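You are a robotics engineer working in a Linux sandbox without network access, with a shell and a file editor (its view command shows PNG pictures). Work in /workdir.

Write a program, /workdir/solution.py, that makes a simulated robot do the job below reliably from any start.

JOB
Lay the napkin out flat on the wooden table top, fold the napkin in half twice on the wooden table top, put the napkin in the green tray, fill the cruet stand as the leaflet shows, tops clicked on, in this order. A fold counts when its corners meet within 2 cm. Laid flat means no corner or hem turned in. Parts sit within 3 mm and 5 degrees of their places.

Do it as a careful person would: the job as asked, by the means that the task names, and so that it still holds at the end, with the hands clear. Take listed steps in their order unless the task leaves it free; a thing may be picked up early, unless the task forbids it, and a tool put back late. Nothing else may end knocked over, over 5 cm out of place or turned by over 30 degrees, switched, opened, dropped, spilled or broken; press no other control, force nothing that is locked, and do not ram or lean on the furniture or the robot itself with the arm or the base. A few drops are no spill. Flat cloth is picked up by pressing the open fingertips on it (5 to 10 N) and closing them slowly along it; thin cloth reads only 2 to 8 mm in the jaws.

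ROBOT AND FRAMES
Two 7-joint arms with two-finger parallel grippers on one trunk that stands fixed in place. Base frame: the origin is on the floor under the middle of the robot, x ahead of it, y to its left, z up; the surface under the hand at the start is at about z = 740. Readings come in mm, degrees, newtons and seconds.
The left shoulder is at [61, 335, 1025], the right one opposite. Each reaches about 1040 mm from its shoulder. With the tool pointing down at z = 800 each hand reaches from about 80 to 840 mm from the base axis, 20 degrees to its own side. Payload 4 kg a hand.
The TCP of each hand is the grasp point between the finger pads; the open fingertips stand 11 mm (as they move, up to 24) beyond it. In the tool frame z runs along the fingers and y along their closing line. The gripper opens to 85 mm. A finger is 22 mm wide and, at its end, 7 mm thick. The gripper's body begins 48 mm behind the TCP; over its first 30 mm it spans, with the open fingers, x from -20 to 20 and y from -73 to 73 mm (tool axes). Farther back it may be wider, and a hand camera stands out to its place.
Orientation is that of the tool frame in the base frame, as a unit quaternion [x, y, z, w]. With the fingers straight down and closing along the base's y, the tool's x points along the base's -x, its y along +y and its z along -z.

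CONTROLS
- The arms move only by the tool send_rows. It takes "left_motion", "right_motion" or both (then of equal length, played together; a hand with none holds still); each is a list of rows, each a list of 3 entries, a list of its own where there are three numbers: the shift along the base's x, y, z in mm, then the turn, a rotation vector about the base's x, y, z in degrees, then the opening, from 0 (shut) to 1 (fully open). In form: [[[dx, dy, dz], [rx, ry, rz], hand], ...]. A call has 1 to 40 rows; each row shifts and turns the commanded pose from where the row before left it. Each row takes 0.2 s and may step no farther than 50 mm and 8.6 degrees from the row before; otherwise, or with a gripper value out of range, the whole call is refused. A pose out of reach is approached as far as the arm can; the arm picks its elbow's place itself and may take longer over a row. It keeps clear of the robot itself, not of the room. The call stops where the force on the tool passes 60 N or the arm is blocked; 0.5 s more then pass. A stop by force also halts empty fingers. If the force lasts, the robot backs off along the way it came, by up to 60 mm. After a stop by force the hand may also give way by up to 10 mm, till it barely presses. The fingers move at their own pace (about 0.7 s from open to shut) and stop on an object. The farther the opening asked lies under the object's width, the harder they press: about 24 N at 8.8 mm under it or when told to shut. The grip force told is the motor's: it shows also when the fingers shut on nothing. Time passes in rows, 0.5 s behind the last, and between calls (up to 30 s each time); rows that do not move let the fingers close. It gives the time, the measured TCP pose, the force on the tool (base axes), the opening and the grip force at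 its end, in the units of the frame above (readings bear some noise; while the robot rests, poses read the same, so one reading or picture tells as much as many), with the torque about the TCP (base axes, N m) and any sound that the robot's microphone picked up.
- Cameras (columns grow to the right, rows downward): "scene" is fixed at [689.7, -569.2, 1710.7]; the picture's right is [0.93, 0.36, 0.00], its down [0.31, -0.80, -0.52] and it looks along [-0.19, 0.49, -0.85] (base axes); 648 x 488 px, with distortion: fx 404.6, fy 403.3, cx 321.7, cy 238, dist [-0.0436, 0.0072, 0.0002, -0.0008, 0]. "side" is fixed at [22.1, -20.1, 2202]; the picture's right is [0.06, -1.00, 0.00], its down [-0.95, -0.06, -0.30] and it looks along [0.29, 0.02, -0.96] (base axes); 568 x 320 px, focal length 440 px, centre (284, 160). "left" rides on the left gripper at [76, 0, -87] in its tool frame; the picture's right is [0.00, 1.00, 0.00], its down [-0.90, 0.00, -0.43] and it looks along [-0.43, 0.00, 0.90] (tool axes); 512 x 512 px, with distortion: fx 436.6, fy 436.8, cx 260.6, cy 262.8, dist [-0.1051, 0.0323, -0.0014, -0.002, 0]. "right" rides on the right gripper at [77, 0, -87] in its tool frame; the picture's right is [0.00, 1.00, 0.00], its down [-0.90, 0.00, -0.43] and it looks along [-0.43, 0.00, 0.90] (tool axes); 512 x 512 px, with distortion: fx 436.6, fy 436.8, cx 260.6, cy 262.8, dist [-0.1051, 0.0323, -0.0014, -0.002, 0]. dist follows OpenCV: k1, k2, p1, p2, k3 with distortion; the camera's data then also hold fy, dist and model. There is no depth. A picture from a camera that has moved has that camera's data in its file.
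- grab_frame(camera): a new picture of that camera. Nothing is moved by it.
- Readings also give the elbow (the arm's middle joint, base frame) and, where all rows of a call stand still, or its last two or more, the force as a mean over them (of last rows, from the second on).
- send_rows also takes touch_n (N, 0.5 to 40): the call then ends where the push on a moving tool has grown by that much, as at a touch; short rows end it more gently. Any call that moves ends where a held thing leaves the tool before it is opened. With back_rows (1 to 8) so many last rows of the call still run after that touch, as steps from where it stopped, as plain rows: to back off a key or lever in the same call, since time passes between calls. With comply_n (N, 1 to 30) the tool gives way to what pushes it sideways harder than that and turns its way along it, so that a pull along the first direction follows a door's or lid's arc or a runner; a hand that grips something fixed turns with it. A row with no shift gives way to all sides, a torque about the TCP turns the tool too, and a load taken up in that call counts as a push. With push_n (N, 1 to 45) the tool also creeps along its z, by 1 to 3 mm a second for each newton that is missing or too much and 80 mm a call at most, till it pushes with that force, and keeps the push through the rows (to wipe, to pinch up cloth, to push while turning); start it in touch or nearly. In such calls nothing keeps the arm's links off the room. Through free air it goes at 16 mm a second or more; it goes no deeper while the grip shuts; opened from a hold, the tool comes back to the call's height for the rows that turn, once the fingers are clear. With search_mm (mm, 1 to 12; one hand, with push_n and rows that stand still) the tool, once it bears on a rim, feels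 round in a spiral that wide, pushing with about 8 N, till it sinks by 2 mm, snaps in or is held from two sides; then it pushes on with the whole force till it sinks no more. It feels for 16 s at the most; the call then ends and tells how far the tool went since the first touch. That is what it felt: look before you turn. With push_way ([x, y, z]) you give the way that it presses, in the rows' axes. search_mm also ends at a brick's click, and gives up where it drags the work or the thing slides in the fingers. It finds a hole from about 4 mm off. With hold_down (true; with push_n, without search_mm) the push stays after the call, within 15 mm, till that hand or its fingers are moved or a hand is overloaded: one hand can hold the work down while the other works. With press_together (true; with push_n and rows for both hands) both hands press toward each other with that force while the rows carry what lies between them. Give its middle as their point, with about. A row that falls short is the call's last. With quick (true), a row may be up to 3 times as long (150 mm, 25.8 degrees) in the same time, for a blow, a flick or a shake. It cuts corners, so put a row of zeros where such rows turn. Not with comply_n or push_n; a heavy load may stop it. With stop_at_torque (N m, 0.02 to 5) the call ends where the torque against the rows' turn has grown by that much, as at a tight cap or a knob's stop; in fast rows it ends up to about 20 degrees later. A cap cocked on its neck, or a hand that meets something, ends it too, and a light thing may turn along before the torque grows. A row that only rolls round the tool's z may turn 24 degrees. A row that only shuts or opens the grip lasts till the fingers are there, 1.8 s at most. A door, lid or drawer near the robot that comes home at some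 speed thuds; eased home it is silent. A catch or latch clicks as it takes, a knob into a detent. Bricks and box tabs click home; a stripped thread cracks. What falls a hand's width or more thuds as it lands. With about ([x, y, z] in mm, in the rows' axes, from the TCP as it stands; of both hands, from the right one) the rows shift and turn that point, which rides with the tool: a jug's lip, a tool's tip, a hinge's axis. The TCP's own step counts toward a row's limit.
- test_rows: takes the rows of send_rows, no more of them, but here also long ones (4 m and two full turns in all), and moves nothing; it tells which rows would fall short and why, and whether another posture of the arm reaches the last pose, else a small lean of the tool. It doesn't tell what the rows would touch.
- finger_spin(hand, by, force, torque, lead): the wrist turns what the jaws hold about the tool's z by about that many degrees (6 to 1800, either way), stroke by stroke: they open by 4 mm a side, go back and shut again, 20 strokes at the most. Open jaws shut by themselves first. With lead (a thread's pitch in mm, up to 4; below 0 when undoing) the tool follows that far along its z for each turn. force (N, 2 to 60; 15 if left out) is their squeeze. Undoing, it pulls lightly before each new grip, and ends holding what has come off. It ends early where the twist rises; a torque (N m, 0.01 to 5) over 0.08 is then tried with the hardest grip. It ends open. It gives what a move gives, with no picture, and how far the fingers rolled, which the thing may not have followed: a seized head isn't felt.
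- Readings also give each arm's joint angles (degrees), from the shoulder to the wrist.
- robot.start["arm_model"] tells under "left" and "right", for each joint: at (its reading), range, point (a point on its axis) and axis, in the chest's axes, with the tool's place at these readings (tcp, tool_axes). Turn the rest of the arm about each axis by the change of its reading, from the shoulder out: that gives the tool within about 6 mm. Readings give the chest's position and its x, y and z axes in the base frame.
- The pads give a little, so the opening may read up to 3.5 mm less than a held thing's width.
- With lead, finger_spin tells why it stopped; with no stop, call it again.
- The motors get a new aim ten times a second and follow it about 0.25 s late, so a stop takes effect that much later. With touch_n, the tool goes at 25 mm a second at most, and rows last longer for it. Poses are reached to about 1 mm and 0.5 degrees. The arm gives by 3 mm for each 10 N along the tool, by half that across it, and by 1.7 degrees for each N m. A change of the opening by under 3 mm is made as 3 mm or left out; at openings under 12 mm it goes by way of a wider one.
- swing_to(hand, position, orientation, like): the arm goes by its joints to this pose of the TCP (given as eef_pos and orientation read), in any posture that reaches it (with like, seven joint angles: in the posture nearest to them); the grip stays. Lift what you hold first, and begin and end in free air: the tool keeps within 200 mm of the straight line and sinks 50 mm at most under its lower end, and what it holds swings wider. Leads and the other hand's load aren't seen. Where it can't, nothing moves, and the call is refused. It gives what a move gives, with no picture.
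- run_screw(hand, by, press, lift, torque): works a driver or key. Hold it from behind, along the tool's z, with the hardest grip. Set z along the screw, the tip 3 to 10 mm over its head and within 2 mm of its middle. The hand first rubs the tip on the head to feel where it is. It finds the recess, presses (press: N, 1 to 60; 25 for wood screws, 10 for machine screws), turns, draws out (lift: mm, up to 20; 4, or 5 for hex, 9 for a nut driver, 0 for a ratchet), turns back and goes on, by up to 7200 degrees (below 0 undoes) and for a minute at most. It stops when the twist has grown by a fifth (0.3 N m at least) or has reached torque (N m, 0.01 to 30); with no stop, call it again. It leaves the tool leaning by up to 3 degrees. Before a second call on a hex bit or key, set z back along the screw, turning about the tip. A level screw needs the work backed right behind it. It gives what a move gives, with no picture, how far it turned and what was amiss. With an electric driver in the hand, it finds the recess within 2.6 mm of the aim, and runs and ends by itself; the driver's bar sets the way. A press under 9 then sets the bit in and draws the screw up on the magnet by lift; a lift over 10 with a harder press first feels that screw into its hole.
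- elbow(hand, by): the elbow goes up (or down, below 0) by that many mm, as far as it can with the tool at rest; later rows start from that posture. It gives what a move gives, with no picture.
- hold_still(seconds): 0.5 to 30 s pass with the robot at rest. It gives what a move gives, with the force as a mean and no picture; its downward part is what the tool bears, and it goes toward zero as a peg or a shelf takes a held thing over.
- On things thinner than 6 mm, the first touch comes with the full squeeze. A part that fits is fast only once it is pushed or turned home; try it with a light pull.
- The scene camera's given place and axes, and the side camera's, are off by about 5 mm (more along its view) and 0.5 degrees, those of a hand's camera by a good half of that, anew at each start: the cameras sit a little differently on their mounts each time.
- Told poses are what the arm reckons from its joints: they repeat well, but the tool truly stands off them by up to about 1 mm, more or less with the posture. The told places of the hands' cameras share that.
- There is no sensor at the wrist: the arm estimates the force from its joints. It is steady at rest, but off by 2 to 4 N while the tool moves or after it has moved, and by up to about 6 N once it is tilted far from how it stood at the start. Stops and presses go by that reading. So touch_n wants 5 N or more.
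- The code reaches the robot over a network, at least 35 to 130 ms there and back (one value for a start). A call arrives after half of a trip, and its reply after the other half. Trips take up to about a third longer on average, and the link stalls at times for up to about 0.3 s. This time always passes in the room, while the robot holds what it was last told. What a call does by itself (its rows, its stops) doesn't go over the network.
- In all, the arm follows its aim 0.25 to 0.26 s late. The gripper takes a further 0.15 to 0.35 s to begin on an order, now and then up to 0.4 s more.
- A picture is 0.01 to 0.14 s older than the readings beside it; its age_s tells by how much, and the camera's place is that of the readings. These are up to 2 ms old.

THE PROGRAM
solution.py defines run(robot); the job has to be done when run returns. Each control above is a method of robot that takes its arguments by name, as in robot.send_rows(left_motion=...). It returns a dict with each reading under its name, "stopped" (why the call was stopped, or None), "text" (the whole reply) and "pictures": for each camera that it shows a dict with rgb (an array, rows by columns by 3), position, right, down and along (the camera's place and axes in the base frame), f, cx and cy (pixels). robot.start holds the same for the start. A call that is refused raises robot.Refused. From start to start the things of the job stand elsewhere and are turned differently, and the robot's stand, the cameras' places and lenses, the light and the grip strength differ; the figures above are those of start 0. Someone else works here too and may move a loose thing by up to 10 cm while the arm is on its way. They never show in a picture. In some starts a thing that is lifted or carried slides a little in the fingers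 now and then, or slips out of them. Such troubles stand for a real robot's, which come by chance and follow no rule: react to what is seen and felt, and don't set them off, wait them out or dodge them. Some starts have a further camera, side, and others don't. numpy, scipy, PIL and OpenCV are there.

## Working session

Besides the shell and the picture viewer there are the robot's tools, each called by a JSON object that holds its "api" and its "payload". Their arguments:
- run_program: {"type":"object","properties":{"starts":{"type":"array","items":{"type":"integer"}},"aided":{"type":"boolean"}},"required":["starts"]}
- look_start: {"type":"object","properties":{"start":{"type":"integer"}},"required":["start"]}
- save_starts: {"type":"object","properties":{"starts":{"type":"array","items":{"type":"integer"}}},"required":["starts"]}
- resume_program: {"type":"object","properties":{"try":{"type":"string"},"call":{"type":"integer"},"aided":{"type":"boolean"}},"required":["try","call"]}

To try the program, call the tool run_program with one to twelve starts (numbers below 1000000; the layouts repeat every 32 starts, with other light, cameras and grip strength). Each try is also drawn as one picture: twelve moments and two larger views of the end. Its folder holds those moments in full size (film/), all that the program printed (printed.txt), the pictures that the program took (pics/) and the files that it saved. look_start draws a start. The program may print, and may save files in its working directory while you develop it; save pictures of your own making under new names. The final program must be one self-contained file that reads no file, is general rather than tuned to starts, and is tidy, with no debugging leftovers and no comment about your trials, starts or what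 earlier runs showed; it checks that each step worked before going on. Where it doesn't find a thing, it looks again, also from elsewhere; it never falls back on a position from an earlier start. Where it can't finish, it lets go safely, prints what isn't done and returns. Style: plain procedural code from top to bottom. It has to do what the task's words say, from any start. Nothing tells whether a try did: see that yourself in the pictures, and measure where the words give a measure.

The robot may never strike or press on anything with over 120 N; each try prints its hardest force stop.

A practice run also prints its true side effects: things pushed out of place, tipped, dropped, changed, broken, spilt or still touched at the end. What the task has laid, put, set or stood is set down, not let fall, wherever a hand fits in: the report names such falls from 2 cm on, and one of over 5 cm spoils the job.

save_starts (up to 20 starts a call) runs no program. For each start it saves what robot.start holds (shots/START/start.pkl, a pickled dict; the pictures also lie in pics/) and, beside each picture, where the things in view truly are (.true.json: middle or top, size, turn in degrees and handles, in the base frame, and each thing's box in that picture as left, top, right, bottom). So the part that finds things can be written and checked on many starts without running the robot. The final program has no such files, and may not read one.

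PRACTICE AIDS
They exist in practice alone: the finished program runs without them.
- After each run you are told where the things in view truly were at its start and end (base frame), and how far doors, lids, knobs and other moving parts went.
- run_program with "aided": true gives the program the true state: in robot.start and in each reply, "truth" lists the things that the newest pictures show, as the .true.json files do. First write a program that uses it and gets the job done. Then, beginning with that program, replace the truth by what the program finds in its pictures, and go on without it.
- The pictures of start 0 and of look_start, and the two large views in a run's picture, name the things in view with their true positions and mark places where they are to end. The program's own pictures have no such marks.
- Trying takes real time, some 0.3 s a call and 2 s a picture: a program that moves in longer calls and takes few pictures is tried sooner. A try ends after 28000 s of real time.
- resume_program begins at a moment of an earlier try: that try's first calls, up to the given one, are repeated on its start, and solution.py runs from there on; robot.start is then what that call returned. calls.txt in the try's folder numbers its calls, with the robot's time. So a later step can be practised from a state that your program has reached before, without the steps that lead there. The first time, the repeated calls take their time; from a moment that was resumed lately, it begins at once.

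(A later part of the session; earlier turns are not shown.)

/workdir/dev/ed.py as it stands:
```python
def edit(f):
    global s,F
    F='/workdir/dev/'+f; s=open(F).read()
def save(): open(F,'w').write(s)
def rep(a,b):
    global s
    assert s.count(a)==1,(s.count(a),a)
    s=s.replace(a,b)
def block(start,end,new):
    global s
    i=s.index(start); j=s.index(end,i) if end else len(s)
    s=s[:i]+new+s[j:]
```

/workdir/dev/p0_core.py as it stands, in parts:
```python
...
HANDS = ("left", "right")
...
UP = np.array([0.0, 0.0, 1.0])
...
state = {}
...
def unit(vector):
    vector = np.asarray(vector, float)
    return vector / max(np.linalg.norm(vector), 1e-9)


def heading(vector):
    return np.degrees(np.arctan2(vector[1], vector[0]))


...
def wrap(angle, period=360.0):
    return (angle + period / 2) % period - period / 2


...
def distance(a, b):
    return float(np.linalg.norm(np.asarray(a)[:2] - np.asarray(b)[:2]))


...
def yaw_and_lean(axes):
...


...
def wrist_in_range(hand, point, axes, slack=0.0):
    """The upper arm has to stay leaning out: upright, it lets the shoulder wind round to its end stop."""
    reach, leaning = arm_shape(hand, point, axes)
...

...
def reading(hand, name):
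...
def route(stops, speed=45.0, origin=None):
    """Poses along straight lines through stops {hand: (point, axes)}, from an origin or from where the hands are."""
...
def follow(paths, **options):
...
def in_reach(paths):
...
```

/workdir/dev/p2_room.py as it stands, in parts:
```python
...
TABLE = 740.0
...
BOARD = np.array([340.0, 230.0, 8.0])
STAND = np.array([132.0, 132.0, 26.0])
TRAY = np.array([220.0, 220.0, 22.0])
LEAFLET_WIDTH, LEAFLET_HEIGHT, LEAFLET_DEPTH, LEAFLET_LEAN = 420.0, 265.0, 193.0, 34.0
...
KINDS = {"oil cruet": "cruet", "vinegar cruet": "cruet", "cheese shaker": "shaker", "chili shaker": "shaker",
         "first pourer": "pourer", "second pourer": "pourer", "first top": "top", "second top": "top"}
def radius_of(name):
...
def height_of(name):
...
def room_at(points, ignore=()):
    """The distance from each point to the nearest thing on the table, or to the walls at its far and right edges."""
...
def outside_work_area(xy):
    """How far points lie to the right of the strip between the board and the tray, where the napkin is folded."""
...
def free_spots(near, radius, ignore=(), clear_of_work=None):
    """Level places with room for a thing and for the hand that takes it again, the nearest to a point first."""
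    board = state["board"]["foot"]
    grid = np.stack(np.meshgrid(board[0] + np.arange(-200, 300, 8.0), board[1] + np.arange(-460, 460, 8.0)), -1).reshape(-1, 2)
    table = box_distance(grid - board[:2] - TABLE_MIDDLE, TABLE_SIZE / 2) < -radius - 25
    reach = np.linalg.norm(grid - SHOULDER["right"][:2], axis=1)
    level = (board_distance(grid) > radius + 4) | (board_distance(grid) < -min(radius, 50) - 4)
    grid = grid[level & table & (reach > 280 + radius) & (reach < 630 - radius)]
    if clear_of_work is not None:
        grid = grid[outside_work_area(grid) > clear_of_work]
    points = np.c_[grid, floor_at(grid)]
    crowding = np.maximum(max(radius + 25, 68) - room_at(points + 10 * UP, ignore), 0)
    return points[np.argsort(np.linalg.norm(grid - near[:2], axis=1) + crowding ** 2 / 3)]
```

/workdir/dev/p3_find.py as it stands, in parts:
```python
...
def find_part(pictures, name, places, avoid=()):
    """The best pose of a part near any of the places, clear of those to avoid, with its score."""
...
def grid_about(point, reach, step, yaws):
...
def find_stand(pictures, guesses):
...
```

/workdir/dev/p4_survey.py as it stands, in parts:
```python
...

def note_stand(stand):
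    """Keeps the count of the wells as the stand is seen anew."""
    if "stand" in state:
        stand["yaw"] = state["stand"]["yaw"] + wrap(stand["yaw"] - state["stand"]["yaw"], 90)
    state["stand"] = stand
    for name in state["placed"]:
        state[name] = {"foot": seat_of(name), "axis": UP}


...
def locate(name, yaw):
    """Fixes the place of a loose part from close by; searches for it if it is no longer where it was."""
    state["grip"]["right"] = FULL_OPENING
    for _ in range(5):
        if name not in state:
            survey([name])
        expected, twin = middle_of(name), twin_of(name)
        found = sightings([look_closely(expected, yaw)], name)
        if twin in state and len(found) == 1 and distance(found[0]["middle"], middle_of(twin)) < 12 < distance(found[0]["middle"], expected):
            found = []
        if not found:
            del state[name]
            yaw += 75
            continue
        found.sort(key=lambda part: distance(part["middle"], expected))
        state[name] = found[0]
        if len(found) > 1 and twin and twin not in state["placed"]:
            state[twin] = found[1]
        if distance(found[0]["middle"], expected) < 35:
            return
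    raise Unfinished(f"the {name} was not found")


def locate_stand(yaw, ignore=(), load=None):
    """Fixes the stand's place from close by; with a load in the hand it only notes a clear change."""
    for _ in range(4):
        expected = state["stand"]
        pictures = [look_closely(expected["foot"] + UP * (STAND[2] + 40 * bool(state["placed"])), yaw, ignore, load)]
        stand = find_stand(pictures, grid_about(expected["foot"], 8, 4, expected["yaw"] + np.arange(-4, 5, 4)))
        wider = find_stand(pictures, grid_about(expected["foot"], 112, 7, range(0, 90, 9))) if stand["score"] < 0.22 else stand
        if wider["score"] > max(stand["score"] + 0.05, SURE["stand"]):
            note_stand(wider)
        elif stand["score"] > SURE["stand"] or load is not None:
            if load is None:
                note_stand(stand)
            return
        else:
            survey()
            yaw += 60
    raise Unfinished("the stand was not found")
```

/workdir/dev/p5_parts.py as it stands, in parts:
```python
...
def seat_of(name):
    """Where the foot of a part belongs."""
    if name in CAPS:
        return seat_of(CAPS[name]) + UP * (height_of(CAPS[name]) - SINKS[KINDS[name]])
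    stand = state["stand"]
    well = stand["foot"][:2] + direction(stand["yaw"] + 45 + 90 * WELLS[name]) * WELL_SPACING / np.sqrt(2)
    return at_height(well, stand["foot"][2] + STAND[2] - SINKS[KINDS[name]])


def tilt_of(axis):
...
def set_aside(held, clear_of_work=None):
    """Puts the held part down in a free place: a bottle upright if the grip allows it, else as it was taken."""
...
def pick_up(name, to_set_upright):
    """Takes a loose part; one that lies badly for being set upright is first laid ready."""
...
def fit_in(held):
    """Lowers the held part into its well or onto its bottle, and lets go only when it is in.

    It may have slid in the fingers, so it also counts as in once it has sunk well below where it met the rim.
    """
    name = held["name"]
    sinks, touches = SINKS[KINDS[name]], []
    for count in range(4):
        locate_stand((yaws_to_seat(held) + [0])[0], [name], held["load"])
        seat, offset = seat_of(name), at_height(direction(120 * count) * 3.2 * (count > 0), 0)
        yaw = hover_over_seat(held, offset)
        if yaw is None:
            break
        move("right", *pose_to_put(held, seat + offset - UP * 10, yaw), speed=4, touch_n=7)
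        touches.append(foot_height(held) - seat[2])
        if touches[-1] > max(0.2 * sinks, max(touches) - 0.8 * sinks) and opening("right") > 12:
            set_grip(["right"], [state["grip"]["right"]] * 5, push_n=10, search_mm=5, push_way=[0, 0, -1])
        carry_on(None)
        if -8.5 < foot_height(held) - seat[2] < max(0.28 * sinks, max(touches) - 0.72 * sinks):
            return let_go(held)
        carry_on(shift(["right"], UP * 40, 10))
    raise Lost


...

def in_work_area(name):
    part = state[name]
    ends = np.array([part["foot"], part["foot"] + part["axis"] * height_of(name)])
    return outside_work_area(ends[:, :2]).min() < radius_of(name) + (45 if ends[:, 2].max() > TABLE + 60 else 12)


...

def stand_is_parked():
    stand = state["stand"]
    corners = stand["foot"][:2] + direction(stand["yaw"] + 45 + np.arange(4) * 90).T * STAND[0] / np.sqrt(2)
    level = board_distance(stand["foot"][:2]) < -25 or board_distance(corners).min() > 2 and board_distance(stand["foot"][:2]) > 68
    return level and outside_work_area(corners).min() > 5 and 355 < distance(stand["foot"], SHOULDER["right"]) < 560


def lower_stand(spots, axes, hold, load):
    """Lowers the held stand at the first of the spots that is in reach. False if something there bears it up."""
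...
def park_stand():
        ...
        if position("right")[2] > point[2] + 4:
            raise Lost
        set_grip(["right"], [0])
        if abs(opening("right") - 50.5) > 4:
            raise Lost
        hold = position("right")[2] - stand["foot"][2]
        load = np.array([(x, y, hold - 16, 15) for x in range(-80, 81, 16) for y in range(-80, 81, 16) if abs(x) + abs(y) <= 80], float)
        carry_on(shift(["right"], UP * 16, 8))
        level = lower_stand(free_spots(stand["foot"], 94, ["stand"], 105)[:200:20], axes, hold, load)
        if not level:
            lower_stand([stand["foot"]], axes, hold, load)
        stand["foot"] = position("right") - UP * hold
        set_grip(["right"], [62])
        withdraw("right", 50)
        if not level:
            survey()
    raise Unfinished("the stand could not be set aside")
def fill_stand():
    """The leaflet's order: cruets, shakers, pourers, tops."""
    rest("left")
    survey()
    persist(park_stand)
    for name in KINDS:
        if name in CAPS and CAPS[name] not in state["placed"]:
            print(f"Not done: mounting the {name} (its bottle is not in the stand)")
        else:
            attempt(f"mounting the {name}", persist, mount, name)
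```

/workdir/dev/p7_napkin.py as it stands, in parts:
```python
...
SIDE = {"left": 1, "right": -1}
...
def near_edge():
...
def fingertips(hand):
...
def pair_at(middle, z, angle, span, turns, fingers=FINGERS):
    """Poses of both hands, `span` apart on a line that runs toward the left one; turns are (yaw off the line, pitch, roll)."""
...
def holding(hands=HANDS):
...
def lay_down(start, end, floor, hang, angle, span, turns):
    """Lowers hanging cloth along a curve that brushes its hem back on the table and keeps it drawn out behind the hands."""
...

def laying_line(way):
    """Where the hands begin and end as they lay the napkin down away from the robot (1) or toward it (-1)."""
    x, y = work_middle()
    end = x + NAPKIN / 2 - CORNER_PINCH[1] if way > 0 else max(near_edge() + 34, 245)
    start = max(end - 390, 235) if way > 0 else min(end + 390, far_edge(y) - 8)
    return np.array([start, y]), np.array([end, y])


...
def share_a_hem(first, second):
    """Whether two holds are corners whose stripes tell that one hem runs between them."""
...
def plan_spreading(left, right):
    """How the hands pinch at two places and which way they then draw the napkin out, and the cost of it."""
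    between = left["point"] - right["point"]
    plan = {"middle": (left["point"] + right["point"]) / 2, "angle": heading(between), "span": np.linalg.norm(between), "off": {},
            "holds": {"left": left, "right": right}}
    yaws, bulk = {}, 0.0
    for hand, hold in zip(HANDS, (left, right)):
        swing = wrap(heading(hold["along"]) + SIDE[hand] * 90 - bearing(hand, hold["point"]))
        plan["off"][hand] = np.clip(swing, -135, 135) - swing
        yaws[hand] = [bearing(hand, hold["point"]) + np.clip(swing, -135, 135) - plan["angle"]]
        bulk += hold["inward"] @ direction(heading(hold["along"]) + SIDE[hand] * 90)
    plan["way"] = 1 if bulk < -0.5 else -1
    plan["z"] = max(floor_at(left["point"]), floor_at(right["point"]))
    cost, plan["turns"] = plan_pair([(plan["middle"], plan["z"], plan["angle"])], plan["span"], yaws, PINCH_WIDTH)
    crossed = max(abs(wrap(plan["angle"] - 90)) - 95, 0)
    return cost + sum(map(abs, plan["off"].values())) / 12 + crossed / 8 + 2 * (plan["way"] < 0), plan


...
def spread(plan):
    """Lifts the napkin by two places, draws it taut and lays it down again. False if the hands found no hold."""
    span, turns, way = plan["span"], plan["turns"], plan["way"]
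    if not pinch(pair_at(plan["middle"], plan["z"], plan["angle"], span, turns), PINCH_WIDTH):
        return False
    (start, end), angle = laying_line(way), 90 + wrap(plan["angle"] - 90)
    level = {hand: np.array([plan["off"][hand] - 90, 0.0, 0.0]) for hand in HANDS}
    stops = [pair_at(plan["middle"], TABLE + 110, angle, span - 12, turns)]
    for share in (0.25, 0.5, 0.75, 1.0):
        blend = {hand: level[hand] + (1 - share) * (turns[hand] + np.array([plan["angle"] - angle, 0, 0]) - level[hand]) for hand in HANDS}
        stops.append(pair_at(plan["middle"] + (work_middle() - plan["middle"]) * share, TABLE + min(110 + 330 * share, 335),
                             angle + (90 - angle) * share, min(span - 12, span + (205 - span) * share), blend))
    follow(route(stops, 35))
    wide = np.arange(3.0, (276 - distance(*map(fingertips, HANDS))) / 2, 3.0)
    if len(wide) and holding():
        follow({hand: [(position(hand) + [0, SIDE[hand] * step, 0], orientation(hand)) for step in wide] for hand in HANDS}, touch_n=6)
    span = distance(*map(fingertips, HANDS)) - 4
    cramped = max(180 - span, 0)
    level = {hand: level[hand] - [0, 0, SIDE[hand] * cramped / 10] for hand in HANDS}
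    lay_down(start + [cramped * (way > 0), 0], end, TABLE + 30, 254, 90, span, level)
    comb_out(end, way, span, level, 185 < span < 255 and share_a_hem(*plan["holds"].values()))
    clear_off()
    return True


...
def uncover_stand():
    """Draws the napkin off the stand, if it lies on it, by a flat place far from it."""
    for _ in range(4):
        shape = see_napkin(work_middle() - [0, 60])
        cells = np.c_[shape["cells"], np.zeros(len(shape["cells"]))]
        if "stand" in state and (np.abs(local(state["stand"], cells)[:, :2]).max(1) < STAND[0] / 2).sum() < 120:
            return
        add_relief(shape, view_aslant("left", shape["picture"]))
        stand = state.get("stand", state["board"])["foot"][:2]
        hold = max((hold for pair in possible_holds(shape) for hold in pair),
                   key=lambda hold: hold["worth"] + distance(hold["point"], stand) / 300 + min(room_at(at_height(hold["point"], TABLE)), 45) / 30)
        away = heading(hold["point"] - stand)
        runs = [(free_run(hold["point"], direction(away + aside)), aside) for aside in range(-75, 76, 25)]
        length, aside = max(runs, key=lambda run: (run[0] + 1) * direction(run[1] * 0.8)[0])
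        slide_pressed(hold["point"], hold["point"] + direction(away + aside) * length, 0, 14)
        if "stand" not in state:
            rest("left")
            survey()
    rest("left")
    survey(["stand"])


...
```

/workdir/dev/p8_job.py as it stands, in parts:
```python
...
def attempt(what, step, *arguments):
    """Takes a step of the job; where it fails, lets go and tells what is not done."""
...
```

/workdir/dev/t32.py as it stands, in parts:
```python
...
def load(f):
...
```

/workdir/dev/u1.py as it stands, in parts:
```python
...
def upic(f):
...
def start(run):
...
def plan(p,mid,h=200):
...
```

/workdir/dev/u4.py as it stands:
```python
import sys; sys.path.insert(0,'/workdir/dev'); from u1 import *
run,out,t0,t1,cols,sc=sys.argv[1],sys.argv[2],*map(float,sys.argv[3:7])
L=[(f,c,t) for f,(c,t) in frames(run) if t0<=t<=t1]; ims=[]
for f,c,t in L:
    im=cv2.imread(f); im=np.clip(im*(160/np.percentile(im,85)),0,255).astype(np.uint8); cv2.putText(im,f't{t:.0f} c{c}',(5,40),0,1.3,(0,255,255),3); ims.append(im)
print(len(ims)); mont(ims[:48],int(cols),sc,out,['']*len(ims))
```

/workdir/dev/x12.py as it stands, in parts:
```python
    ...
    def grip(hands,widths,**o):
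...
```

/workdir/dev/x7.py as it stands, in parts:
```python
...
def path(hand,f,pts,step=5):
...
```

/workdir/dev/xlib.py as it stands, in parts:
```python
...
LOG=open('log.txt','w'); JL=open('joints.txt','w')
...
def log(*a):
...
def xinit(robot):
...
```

View /workdir/view/a.png

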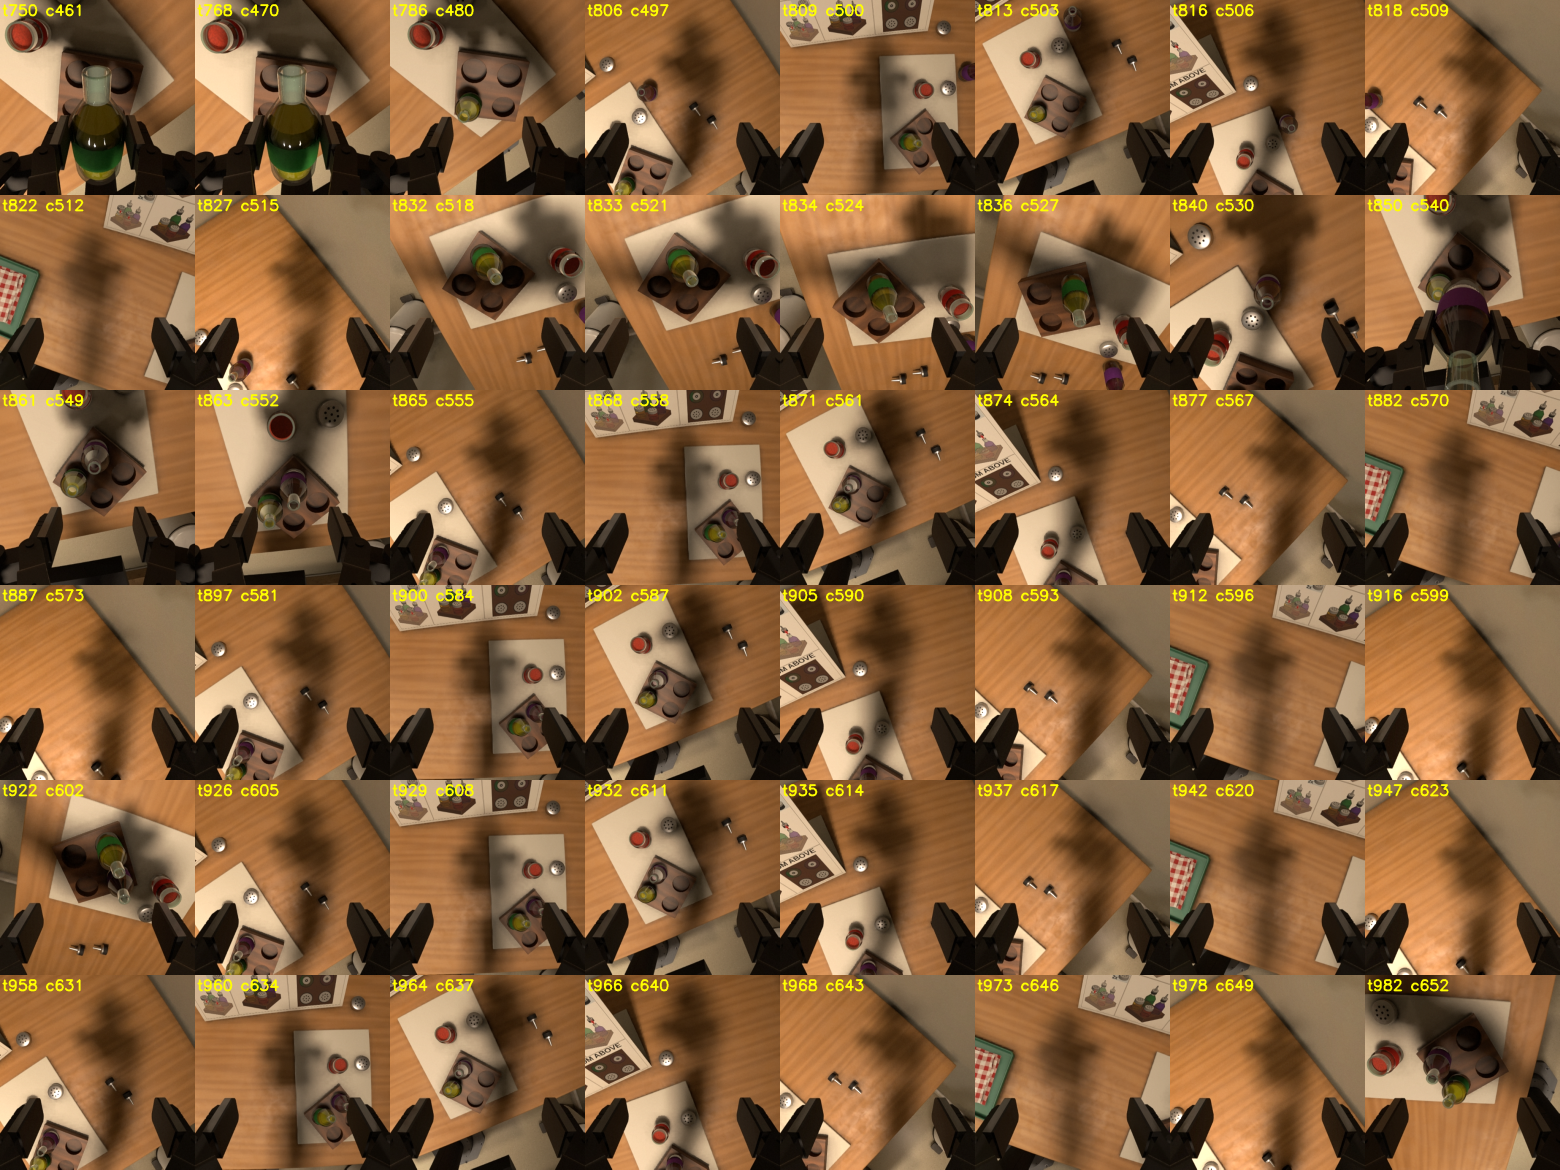

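View /workdir/view/b.png

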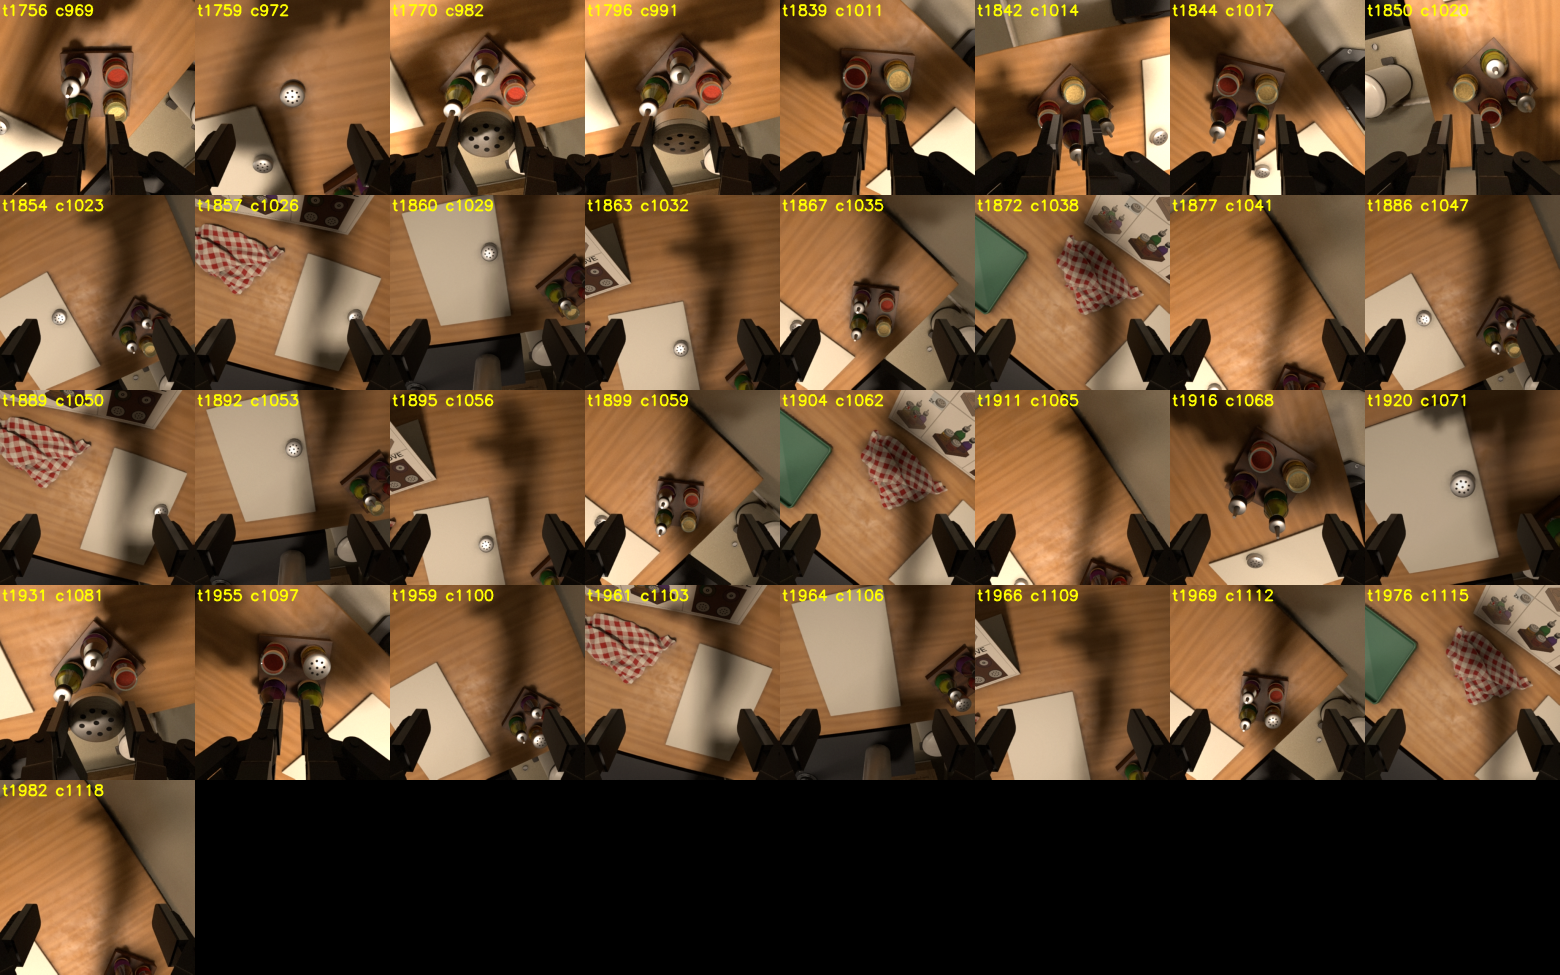

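View /workdir/view/c.png

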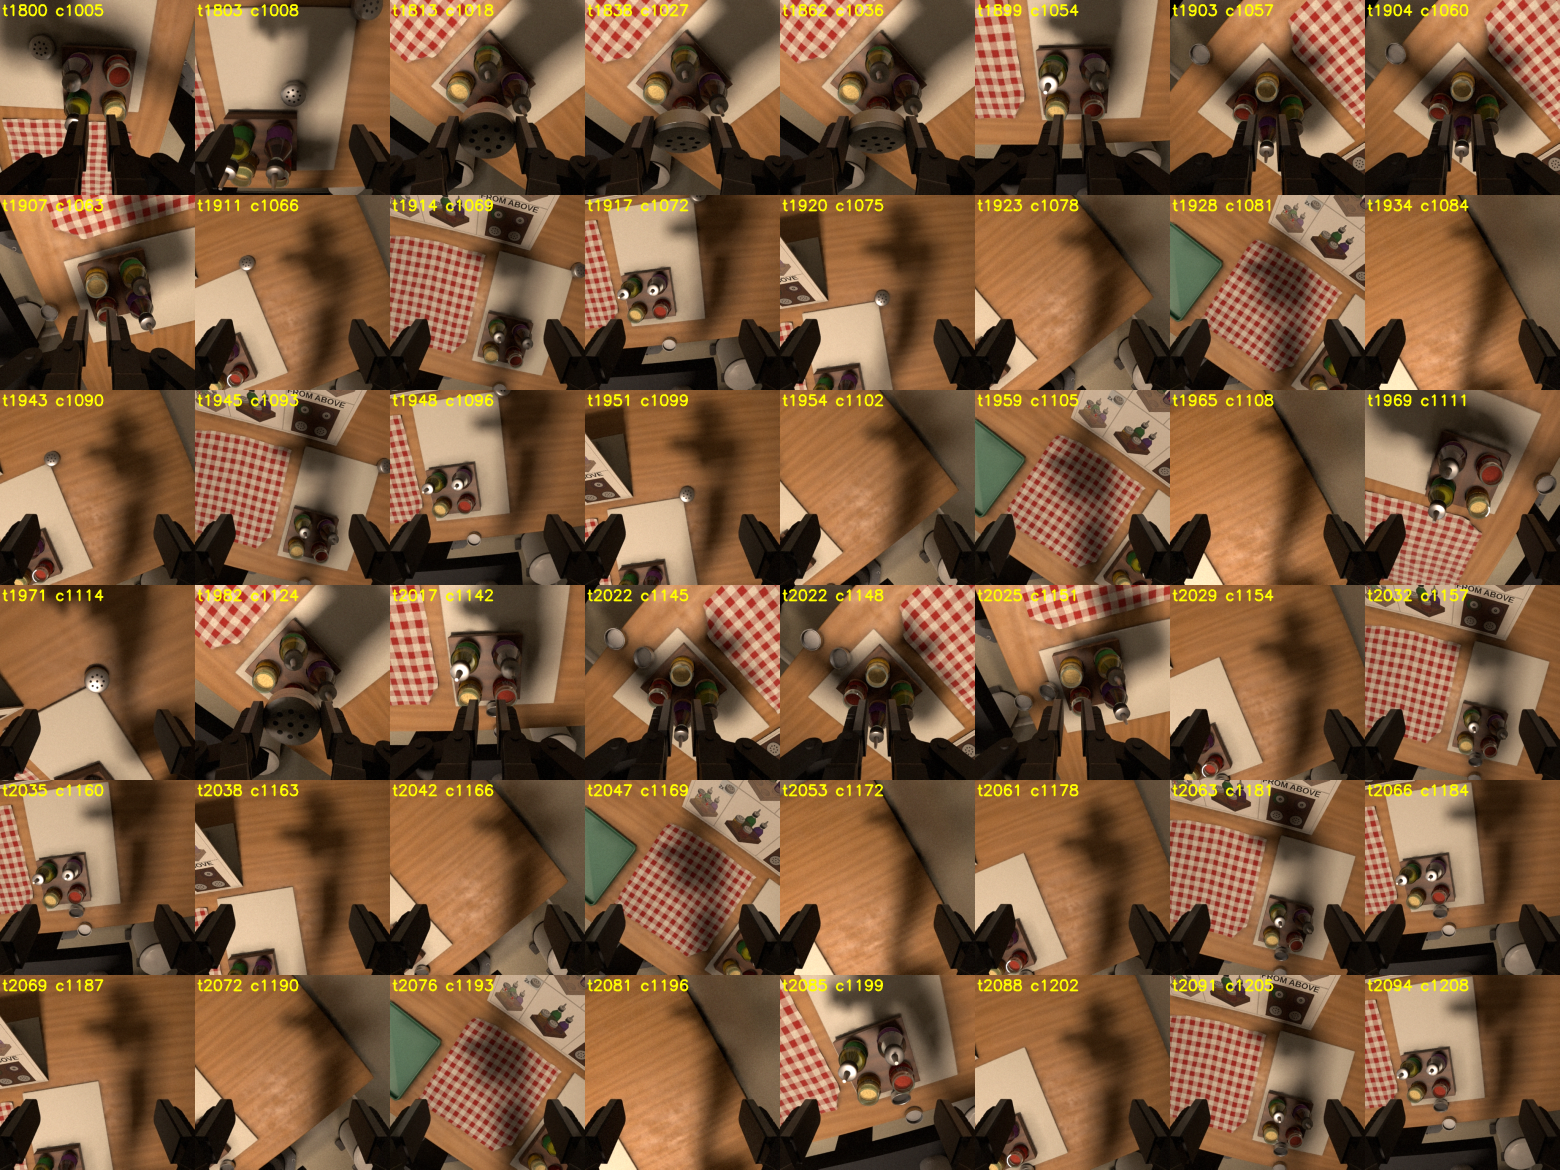

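```bash
cd /workdir && cat > dev/u5.py <<'EOF'
import sys; sys.path.insert(0,'/workdir/dev'); from u1 import *
def job(a):
    run,true,calls,tops=a; F=start(run); out=[]
    for f,(c,t) in F:
        if 'right' not in f or not calls[0]<=t<=calls[1]: continue
        j=json.load(open(f[:-4]+'.json')); aim=np.array(j['position'])+np.array(j['along'])*(800-j['position'][2])/j['along'][2]
        if j['position'][2]>1180: continue
        p=upic(f)
        if distance(aim,true)<90:
            s=find_stand([p],grid_about(np.array(true[:2]+[740.]),8,4,true[2]+np.arange(-4,5,4))); d=s['foot'][:2]-true[:2]
            out.append(f"t{t:.0f} c{c} stand err {d.round(1)} yaw {wrap(s['yaw']-true[2],90):.1f} z{s['foot'][2]:.0f} score {s['score']:.2f} view {heading(j['along']):.0f} camz {j['position'][2]:.0f}")
        for q in tops:
            if distance(aim,q)<60 and distance(aim,true)>=90:
                r=find_part([p],'first top',[np.array(q[:2],float)],[])[0]; out.append(f"t{t:.0f} TOP err {(r['foot']+8*r['axis']-q).round(1)} tilt {tilt_of(r['axis']):.0f} score {r['score']:.2f} view {heading(j['along']):.0f}")
    return run+'\n'+'\n'.join(out)
A=[('085_start648',[452,-287,-90],(1560,2020),[[558,-343,756],[699,-451,752]]),('085_start649',[322,-612,124],(1530,1960),[[460,-407,756],[600,-511,748]])]
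for o in Pool(2).map(job,A): print(o)
EOF
python3 dev/u5.py; python3 dev/u4.py 085_start647 view/a.png 0 150 7 0.4; sed -n '1,12p' runs/085_start647/calls.txt >/dev/null; awk '$2>1770 && $2<1840' runs/085_start649/calls.txt | tr '\n' ' '
```

```text
085_start648
t1566 c836 stand err [-1.6  3.1] yaw -0.2 z748 score 0.49 view -135 camz 1029
t1578 c849 stand err [-1.9  1.6] yaw 0.1 z748 score 0.27 view -165 camz 1030
t1587 c858 stand err [-0.5  2.5] yaw -0.3 z748 score 0.42 view -165 camz 1070
t1588 c861 stand err [-1.2  3.4] yaw 0.1 z748 score 0.42 view -135 camz 1053
t1602 c874 stand err [-0.9  3.1] yaw -0.2 z748 score 0.28 view -134 camz 1071
t1611 c883 stand err [-1.   3.8] yaw -0.2 z748 score 0.39 view -134 camz 1070
t1614 c886 stand err [-0.2 -0.2] yaw -0.1 z748 score 0.33 view 134 camz 1052
t1625 c899 stand err [-1.8  2.1] yaw -0.4 z748 score 0.22 view -165 camz 1070
t1635 c908 stand err [-0.2  4.5] yaw 0.2 z748 score 0.33 view -166 camz 1070
t1639 c911 stand err [-5.   4.3] yaw -0.3 z748 score 0.24 view -45 camz 1046
t1656 c924 stand err [-0.1  1.3] yaw -0.1 z748 score 0.21 view 150 camz 1070
t1669 c934 stand err [0.8 2. ] yaw -0.2 z748 score 0.26 view 150 camz 1070
t1672 c937 stand err [-3.5  0.6] yaw 0.5 z748 score 0.24 view 50 camz 1049
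t1686 c950 stand err [-2.2  3.8] yaw -0.3 z748 score 0.30 view -91 camz 1070
t1713 c959 stand err [-2.   3.4] yaw 0.0 z748 score 0.29 view -89 camz 1071
t1749 c975 stand err [-1.3  4.6] yaw -0.2 z748 score 0.29 view -94 camz 1070
t1760 c988 stand err [-0.   4.6] yaw 0.0 z748 score 0.27 view -135 camz 1070
t1800 c1005 stand err [-1.1  1.3] yaw -0.5 z748 score 0.23 view 93 camz 1070
t1803 TOP err [ 1.4 -1.1  0. ] tilt 0 score 0.99 view 180
t1813 c1018 stand err [-0.   4.9] yaw -0.4 z748 score 0.27 view -134 camz 1070
t1838 c1027 stand err [2. 3.] yaw -0.7 z748 score 0.26 view -135 camz 1070
t1862 c1036 stand err [2.  3.8] yaw -1.2 z748 score 0.26 view -136 camz 1070
t1899 c1054 stand err [ 1.3 -1.7] yaw 0.1 z748 score 0.30 view 178 camz 1070
t1903 c1057 stand err [-1.8 -1. ] yaw 0.4 z748 score 0.21 view -50 camz 1090
t1904 c1060 stand err [-2.8 -1. ] yaw 0.5 z748 score 0.19 view -51 camz 1089
t1907 c1063 stand err [-0.4 -0.6] yaw 0.3 z748 score 0.23 view -105 camz 1088
t1969 c1111 stand err [-0.1 -0.6] yaw 0.9 z748 score 0.27 view 107 camz 1070
t1971 TOP err [ 1.6 -1.9  0.5] tilt 12 score 0.94 view 148
t1982 c1124 stand err [0.3 0. ] yaw 0.0 z748 score 0.24 view -135 camz 1070
t2017 c1142 stand err [0.5 0.1] yaw 0.3 z748 score 0.29 view 178 camz 1070
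085_start649
t1531 c786 stand err [-4.1  2.1] yaw -1.4 z740 score 0.50 view 168 camz 1024
t1545 c799 stand err [-5.1  1.7] yaw -1.3 z740 score 0.27 view 136 camz 1022
t1554 c808 stand err [-4.3  1.7] yaw -1.0 z740 score 0.43 view 135 camz 1062
t1558 c811 stand err [-4.7  3.7] yaw -1.3 z740 score 0.43 view -109 camz 1046
t1609 c847 stand err [ 1.1 -6.8] yaw -2.0 z740 score 0.20 view 135 camz 1062
t1621 c857 stand err [-4.2  2. ] yaw -1.2 z740 score 0.41 view 135 camz 1063
t1623 c860 stand err [-3.5  2.5] yaw -1.5 z740 score 0.42 view 168 camz 1046
t1638 c873 stand err [-4.7  1.9] yaw -0.9 z740 score 0.23 view -179 camz 1062
t1648 c882 stand err [-4.6  2.2] yaw -0.9 z740 score 0.32 view 180 camz 1062
t1653 c885 stand err [-5.9  2.3] yaw -1.6 z740 score 0.28 view 24 camz 1038
t1668 c898 stand err [-3.3  1.5] yaw -1.5 z740 score 0.26 view 164 camz 1062
t1677 c907 stand err [-4.1  1.2] yaw -1.3 z740 score 0.28 view 165 camz 1063
t1681 c910 stand err [-2.5  0.1] yaw -3.1 z740 score 0.22 view 47 camz 1036
t1695 c923 stand err [-3.9  2.6] yaw -0.7 z740 score 0.26 view -165 camz 1062
t1720 c939 stand err [-4.   2.2] yaw -1.7 z740 score 0.31 view 124 camz 1062
t1732 c952 stand err [-4.1  2.2] yaw -0.7 z740 score 0.24 view -166 camz 1063
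t1756 c969 stand err [-4.4  1.9] yaw -1.4 z740 score 0.29 view 123 camz 1062
t1759 TOP err [ 0.4 -0.4  0. ] tilt 0 score 1.00 view 165
t1770 c982 stand err [-3.5  1.4] yaw -0.6 z740 score 0.26 view 165 camz 1061
t1796 c991 stand err [-2.4  1. ] yaw 0.2 z740 score 0.28 view 165 camz 1062
t1839 c1011 stand err [-0.4 -0.5] yaw -0.1 z740 score 0.27 view 39 camz 1062
t1842 c1014 stand err [-1.  -0.2] yaw 0.5 z740 score 0.27 view 6 camz 1089
t1844 c1017 stand err [-0.4 -0.9] yaw -0.1 z740 score 0.25 view 55 camz 1077
t1850 c1020 stand err [-1.3  0.3] yaw 0.3 z740 score 0.27 view -120 camz 1088
t1916 c1068 stand err [-0.7 -0.3] yaw -0.5 z740 score 0.29 view 65 camz 1061
t1920 TOP err [0.5 0.2 0. ] tilt 0 score 1.04 view 165
t1931 c1081 stand err [ 0.3 -0.2] yaw 0.9 z740 score 0.27 view 165 camz 1061
t1955 c1097 stand err [-0.2 -0.1] yaw 0.3 z740 score 0.26 view 39 camz 1062
17
981 1770.1 s send_rows 982 1770.1 s grab_frame 983 1770.3 s test_rows 984 1772.2 s send_rows 985 1772.3 s test_rows 986 1774.9 s send_rows 987 1792.3 s send_rows 988 1794.6 s send_rows 989 1794.7 s test_rows 990 1796.1 s send_rows 991 1796.2 s grab_frame 992 1796.4 s test_rows 993 1798.3 s send_rows 994 1798.4 s test_rows 995 1801.3 s send_rows 996 1818.5 s send_rows 997 1820.1 s send_rows 998 1821.3 s send_rows 999 1821.4 s test_rows 1000 1825.1 s send_rows 1001 1826.5 s send_rows 1002 1827.9 s send_rows 1003 1829.7 s send_rows 1004 1831.5 s send_rows 1005 1833.9 s send_rows 1006 1834.9 s send_rows 1007 1835.9 s send_rows 1008 1838.2 s elbow 1009 1838.3 s test_rows 1010 1839.3 s send_rows 1011 1839.3 s grab_frame 1012 1839.5 s test_rows 
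```

View /workdir/view/a.png

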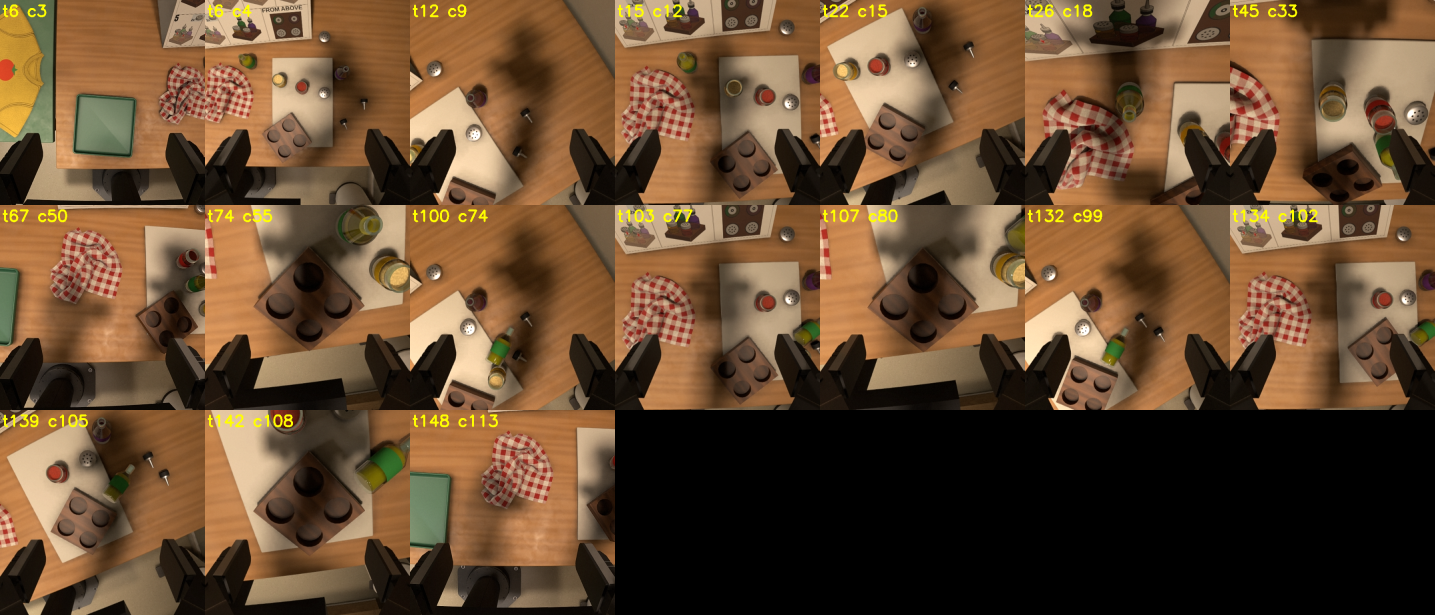

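```bash
cd /workdir && cat > /tmp/e4.py <<'EOF'
exec(open('/workdir/dev/ed.py').read())
edit('p7_napkin.py')
rep('''def laying_line(way):''','''def draw_over_edge(end, span, turns):
    """Hangs the hem beyond the table's near edge and draws the napkin in over it, which wipes open what is turned under.

    False if the arms cannot come so near the robot.
    """
    edge = near_edge()
    for beyond in (40, 30, 20):
        out, down, away = ([pair_at(np.array([edge + x, end[1]]), TABLE + z, 90, span, turns) for x, z in stops] for stops in (
            [(90, 335), (30, 325), (-beyond, 312)], [(-beyond, 250), (-beyond, 195)],
            [(x, 36 + 150 * max(1 - x / 260, 0) ** 1.5) for x in np.linspace(10, end[0] - edge, 12)]))
        if all(wrist_in_range(hand, *stop[hand]) for stop in out + down for hand in HANDS) and in_reach(route(out + down + away[:3], 40)):
            follow(route(out, 30))
            follow(route(down + away, 18))
            return True
    return False


def laying_line(way):''')
rep('''    lay_down(start + [cramped * (way > 0), 0], end, TABLE + 30, 254, 90, span, level)
''','''    if not (way > 0 and plan["one hem"] and holding() and draw_over_edge(end, span, level)):
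        lay_down(start + [cramped * (way > 0), 0], end, TABLE + 30, 254, 90, span, level)
''')
rep('''    plan["z"] = max(''','''    plan["one hem"] = share_a_hem(left, right) or (right["along"] - left["along"]) @ unit(between) > 1.8
    plan["z"] = max(''')
save()
edit('p2_room.py')
rep('''    crowding = np.maximum(max(radius + 25, 68) - room_at(points + 10 * UP, ignore), 0)
''','''    room = room_at(points + 10 * UP, ignore)
    if "kept for the stand" in state and "stand" not in ignore:
        room = np.minimum(room, np.linalg.norm(grid - state["kept for the stand"][:2], axis=1) - STAND_RADIUS)
    crowding = np.maximum(max(radius + 25, 68) - room, 0)
''')
rep('''STAND = np.array([132.0, 132.0, 26.0])
''','''STAND, STAND_RADIUS = np.array([132.0, 132.0, 26.0]), 94.0
''')
save()
edit('p5_parts.py')
block('def in_work_area(name):','def stand_is_parked','''def in_the_way(name):
    """Whether a loose part lies where the napkin is to be spread or where the stand is to go."""
    part = state[name]
    ends = np.array([part["foot"], part["foot"] + part["axis"] * height_of(name)])
    if np.linalg.norm((ends - state.get("kept for the stand", -1e4))[:, :2], axis=1).min() < STAND_RADIUS + radius_of(name) + 4:
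        return True
    return outside_work_area(ends[:, :2]).min() < radius_of(name) + (45 if ends[:, 2].max() > TABLE + 60 else 12)


def park_part(name):
    if name in state and in_the_way(name):
        set_aside(pick_up(name, False), 50)


def places_for_stand(ignore=()):
    return free_spots(state["stand"]["foot"], STAND_RADIUS, ["stand", *ignore], 105)


def make_room():
    """Keeps a place free for the stand, and moves the parts that are in the way."""
    state.pop("kept for the stand", None)
    if "stand" in state and not stand_is_parked():
        state["kept for the stand"] = places_for_stand([name for name in KINDS if name in state and in_the_way(name)])[0]
    for name in KINDS:
        attempt(f"moving the {name} aside", persist, park_part, name)
    state.pop("kept for the stand", None)


''')
rep('''        stand = state["stand"]
        yaw = stand["yaw"] + 45''','''        stand, spots = state["stand"], places_for_stand()
        spots = spots[room_at(spots + 10 * UP, ["stand"]) > STAND_RADIUS]
        if not len(spots):
            make_room()
            continue
        yaw = stand["yaw"] + 45''')
rep('''lower_stand(free_spots(stand["foot"], 94, ["stand"], 105)[:200:20], axes, hold, load)''','''lower_stand(spots[:200:20], axes, hold, load)''')
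rep('''    for _ in range(4):
        point = state["stand"]["foot"] + UP * 31''','''    for _ in range(5):
        point = state["stand"]["foot"] + UP * 31''')
rep('''    It may have slid in the fingers, so it also counts as in once it has sunk well below where it met the rim.
''','''    It may have slid in the fingers, so it also counts as in once it has sunk well below where it met the rim.
    A top tilts in the fingers on the rim, so it has one try for each grip.
''')
rep('''    for count in range(4):
        locate_stand''','''    for count in range(1 if KINDS[name] == "top" else 4):
        locate_stand''')
save()
edit('p8_job.py')
rep('''    for name in KINDS:
        attempt(f"moving the {name} aside", persist, park_part, name)
''','''    make_room()
''')
save()
edit('p4_survey.py')
rep('''with a load in the hand it only notes a clear change."""''','''with a load in the view it only refines it, or notes a clear change."""''')
rep('''                note_stand(stand)
            return
''','''                note_stand(stand)
            elif stand["score"] > 0.2 and distance(stand["foot"], expected["foot"]) < 4.5:
                note_stand({key: (stand[key] + expected[key]) / 2 for key in ("foot", "yaw")})
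            return
''')
save()
EOF
python3 /tmp/e4.py; cat > dev/x13.py <<'EOF'
def run(robot):
    xinit(robot); globals().update(print=lambda *a,**k:(LOG.write(' '.join(map(str,a))+'\n'),LOG.flush()))
    k=int(round(robot.start['left_eef_pos'][0]*10+robot.start['right_eef_pos'][1]*10))%2
    for y,span in ((20,250),(-100,250),(-40,165))[::1 if k else -1]:
        cr=max(180-span,0); turns={h:np.array([-90.,0,-SIDE[h]*cr/10]) for h in HANDS}; state['grip']={h:0. for h in HANDS}
        follow(route([pair_at(np.array([450.,y]),TABLE+335,90,span,turns)],45))
        for beyond in (40,30,20):
            S=[pair_at(np.array([185.+x,y]),TABLE+z,90,span,turns) for x,z in [(90,335),(30,325),(-beyond,312),(-beyond,250),(-beyond,195),(10,178),(60,150)]]
            ok=in_reach(route(S,40)); log(y,span,beyond,ok,[wrist_in_range(h,*s[h]) for s in S for h in HANDS].count(False),[[int(np.linalg.norm(yaw_and_lean(s[h][1])[1])) for s in S] for h in HANDS])
            if ok:
                for part in (S[:3],S[3:5],S[5:]):
                    r=follow(route(part,30)); log('   ',r,*(f"{fingertips(h).round()} {reading(h,'joint angles').round()}" for h in HANDS))
                break
EOF
dev/build.sh x13; grep -n "def find_flat" -A16 dev/p3_find.py; grep -n "def in_reach" -A22 dev/p0_core.py; cat dev/truth.py | head -20
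```

```text
2407 solution.py
154:def find_flat(pictures, edges, guesses, spread, colour=None, level=lambda xy: TABLE):
155-    """The foot and yaw of a level thing with these edges (points, tangents, the way to its coloured side)."""
156-    def score(values, sigma):
157-        frames = turn(np.outer(values[:, 2], -UP))
158-        points = np.c_[values[:, :2], np.zeros(len(values)) + level(values[:, :2])][:, None] + edges[0] @ frames
159-        matches = []
160-        for picture in pictures:
161-            pixels = project(picture, points)
162-            match = edge_match(picture, points, edges[1] @ frames, sigma)
163-            clear = sample(picture["clear"], pixels) * (1 - sample(softened(picture, "checks", 3.0), pixels))
164-            if colour:
165-                inside, outside = (sample(softened(picture, colour, sigma), project(picture, points + side * edges[2] @ frames))
166-                                   for side in (sigma + 1, -sigma - 1))
167-                match += inside - outside
168-            matches.append((match * clear, clear))
169-        match, clear = np.sum(matches, axis=0)
170-        return (match / (clear + 0.2)).mean(1)
208:def in_reach(paths):
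209-    sparse = {hand: path[::-(len(path) // 40 + 1)][::-1] for hand, path in paths.items()}
210-    motions = rows_along(sparse)
211-    return "fall short" not in state["robot"].test_rows(**motions)["text"]
212-
213-
214-def set_grip(hands, widths, **options):
215-    """Takes the fingers through the given openings while the hands stand still."""
216-    still = [0.0, 0.0, 0.0]
217-    rows = [[still, still, float(width) / FULL_OPENING] for width in widths]
218-    state["grip"].update({hand: float(widths[-1]) for hand in hands})
219-    return send({f"{hand}_motion": rows for hand in hands}, **options)
220-
221-
222-def fingertip_reach(width):
223-    """How far the fingertips stand beyond the TCP at an opening."""
224-    return float(np.interp(width, [0, 20, 35, 50, 65, 75, 85], [24.4, 24.2, 23.3, 21.5, 18.5, 15.4, 11.0]))
225-
226-
227-# ---------------------------------------------------------------- cameras
228-
229-def project(picture, points):
230-    """Pixel places of points."""
import json,glob,numpy as np
def truth(s):
    out=[]
    for f in sorted(glob.glob(f'/workdir/shots/{s%32}/pics/*.true.json')):
        for t in json.load(open(f))['things']:
            c=t.get('centre',t.get('top'))
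            if not any(o['name']==t['name'] and o.get('centre',o.get('top'))==c for o in out): out.append(t)
    return out
```

{"api": "run_program", "payload": {"starts": [1], "aided": true}}

```text
start 1: the program ran to its end; ended at 28 s after 15 calls; force stops 0; side effects: none; picture: runs/086_start1/film.png
truly, at the start (base frame, mm): napkin middle [406.0, -82.0, 756.0], its own corners [[376.0, -41.0, 740.0], [430.0, 13.0, 749.0], [500.0, -48.0, 758.0], [328.0, -193.0, 741.0]], 30% lying open; wooden table top top [585.0, -185.0, 740.0], turned -90.0 degrees; napkin tray top [325.0, 255.0, 745.0], turned -80.0 degrees; cruet stand middle [368.0, -278.0, 761.0], turned 176.0 degrees; oil cruet middle [488.0, -160.0, 794.0], turned 160.0 degrees; vinegar cruet middle [542.0, -353.0, 802.0], turned 6.0 degrees; cheese shaker middle [498.0, -258.0, 784.0], turned 101.0 degrees; chili shaker middle [477.0, -325.0, 784.0], turned -90.0 degrees; pourer middle [355.0, -493.0, 753.0], turned 142.0 degrees; pourer middle [343.0, -533.0, 753.0], turned 161.0 degrees; shaker top middle [447.0, -532.0, 748.0], turned 138.0 degrees; shaker top middle [612.0, -402.0, 752.0], turned 152.0 degrees; white serving board middle [425.0, -325.0, 744.0], turned -90.0 degrees; cruet leaflet middle [753.0, -129.0, 873.0], turned -83.0 degrees; green tray middle [325.0, 255.0, 751.0], turned -80.0 degrees
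truly, at the end (base frame, mm): napkin middle [406.0, -82.0, 756.0], its own corners [[376.0, -41.0, 740.0], [430.0, 13.0, 749.0], [500.0, -48.0, 758.0], [328.0, -193.0, 741.0]], 30% lying open; wooden table top top [585.0, -185.0, 740.0], turned -90.0 degrees; napkin tray top [325.0, 255.0, 745.0], turned -80.0 degrees; cruet stand middle [368.0, -278.0, 761.0], turned 176.0 degrees; oil cruet middle [488.0, -160.0, 794.0], turned 160.0 degrees; vinegar cruet middle [542.0, -353.0, 802.0], turned 6.0 degrees; cheese shaker middle [498.0, -258.0, 784.0], turned 101.0 degrees; chili shaker middle [477.0, -325.0, 784.0], turned -90.0 degrees; pourer middle [355.0, -493.0, 753.0], turned 142.0 degrees; shaker top middle [447.0, -532.0, 748.0], turned 138.0 degrees; shaker top middle [612.0, -402.0, 752.0], turned 152.0 degrees; green tray middle [325.0, 255.0, 751.0], turned -80.0 degrees; white serving board middle [425.0, -325.0, 744.0], turned -90.0 degrees
```

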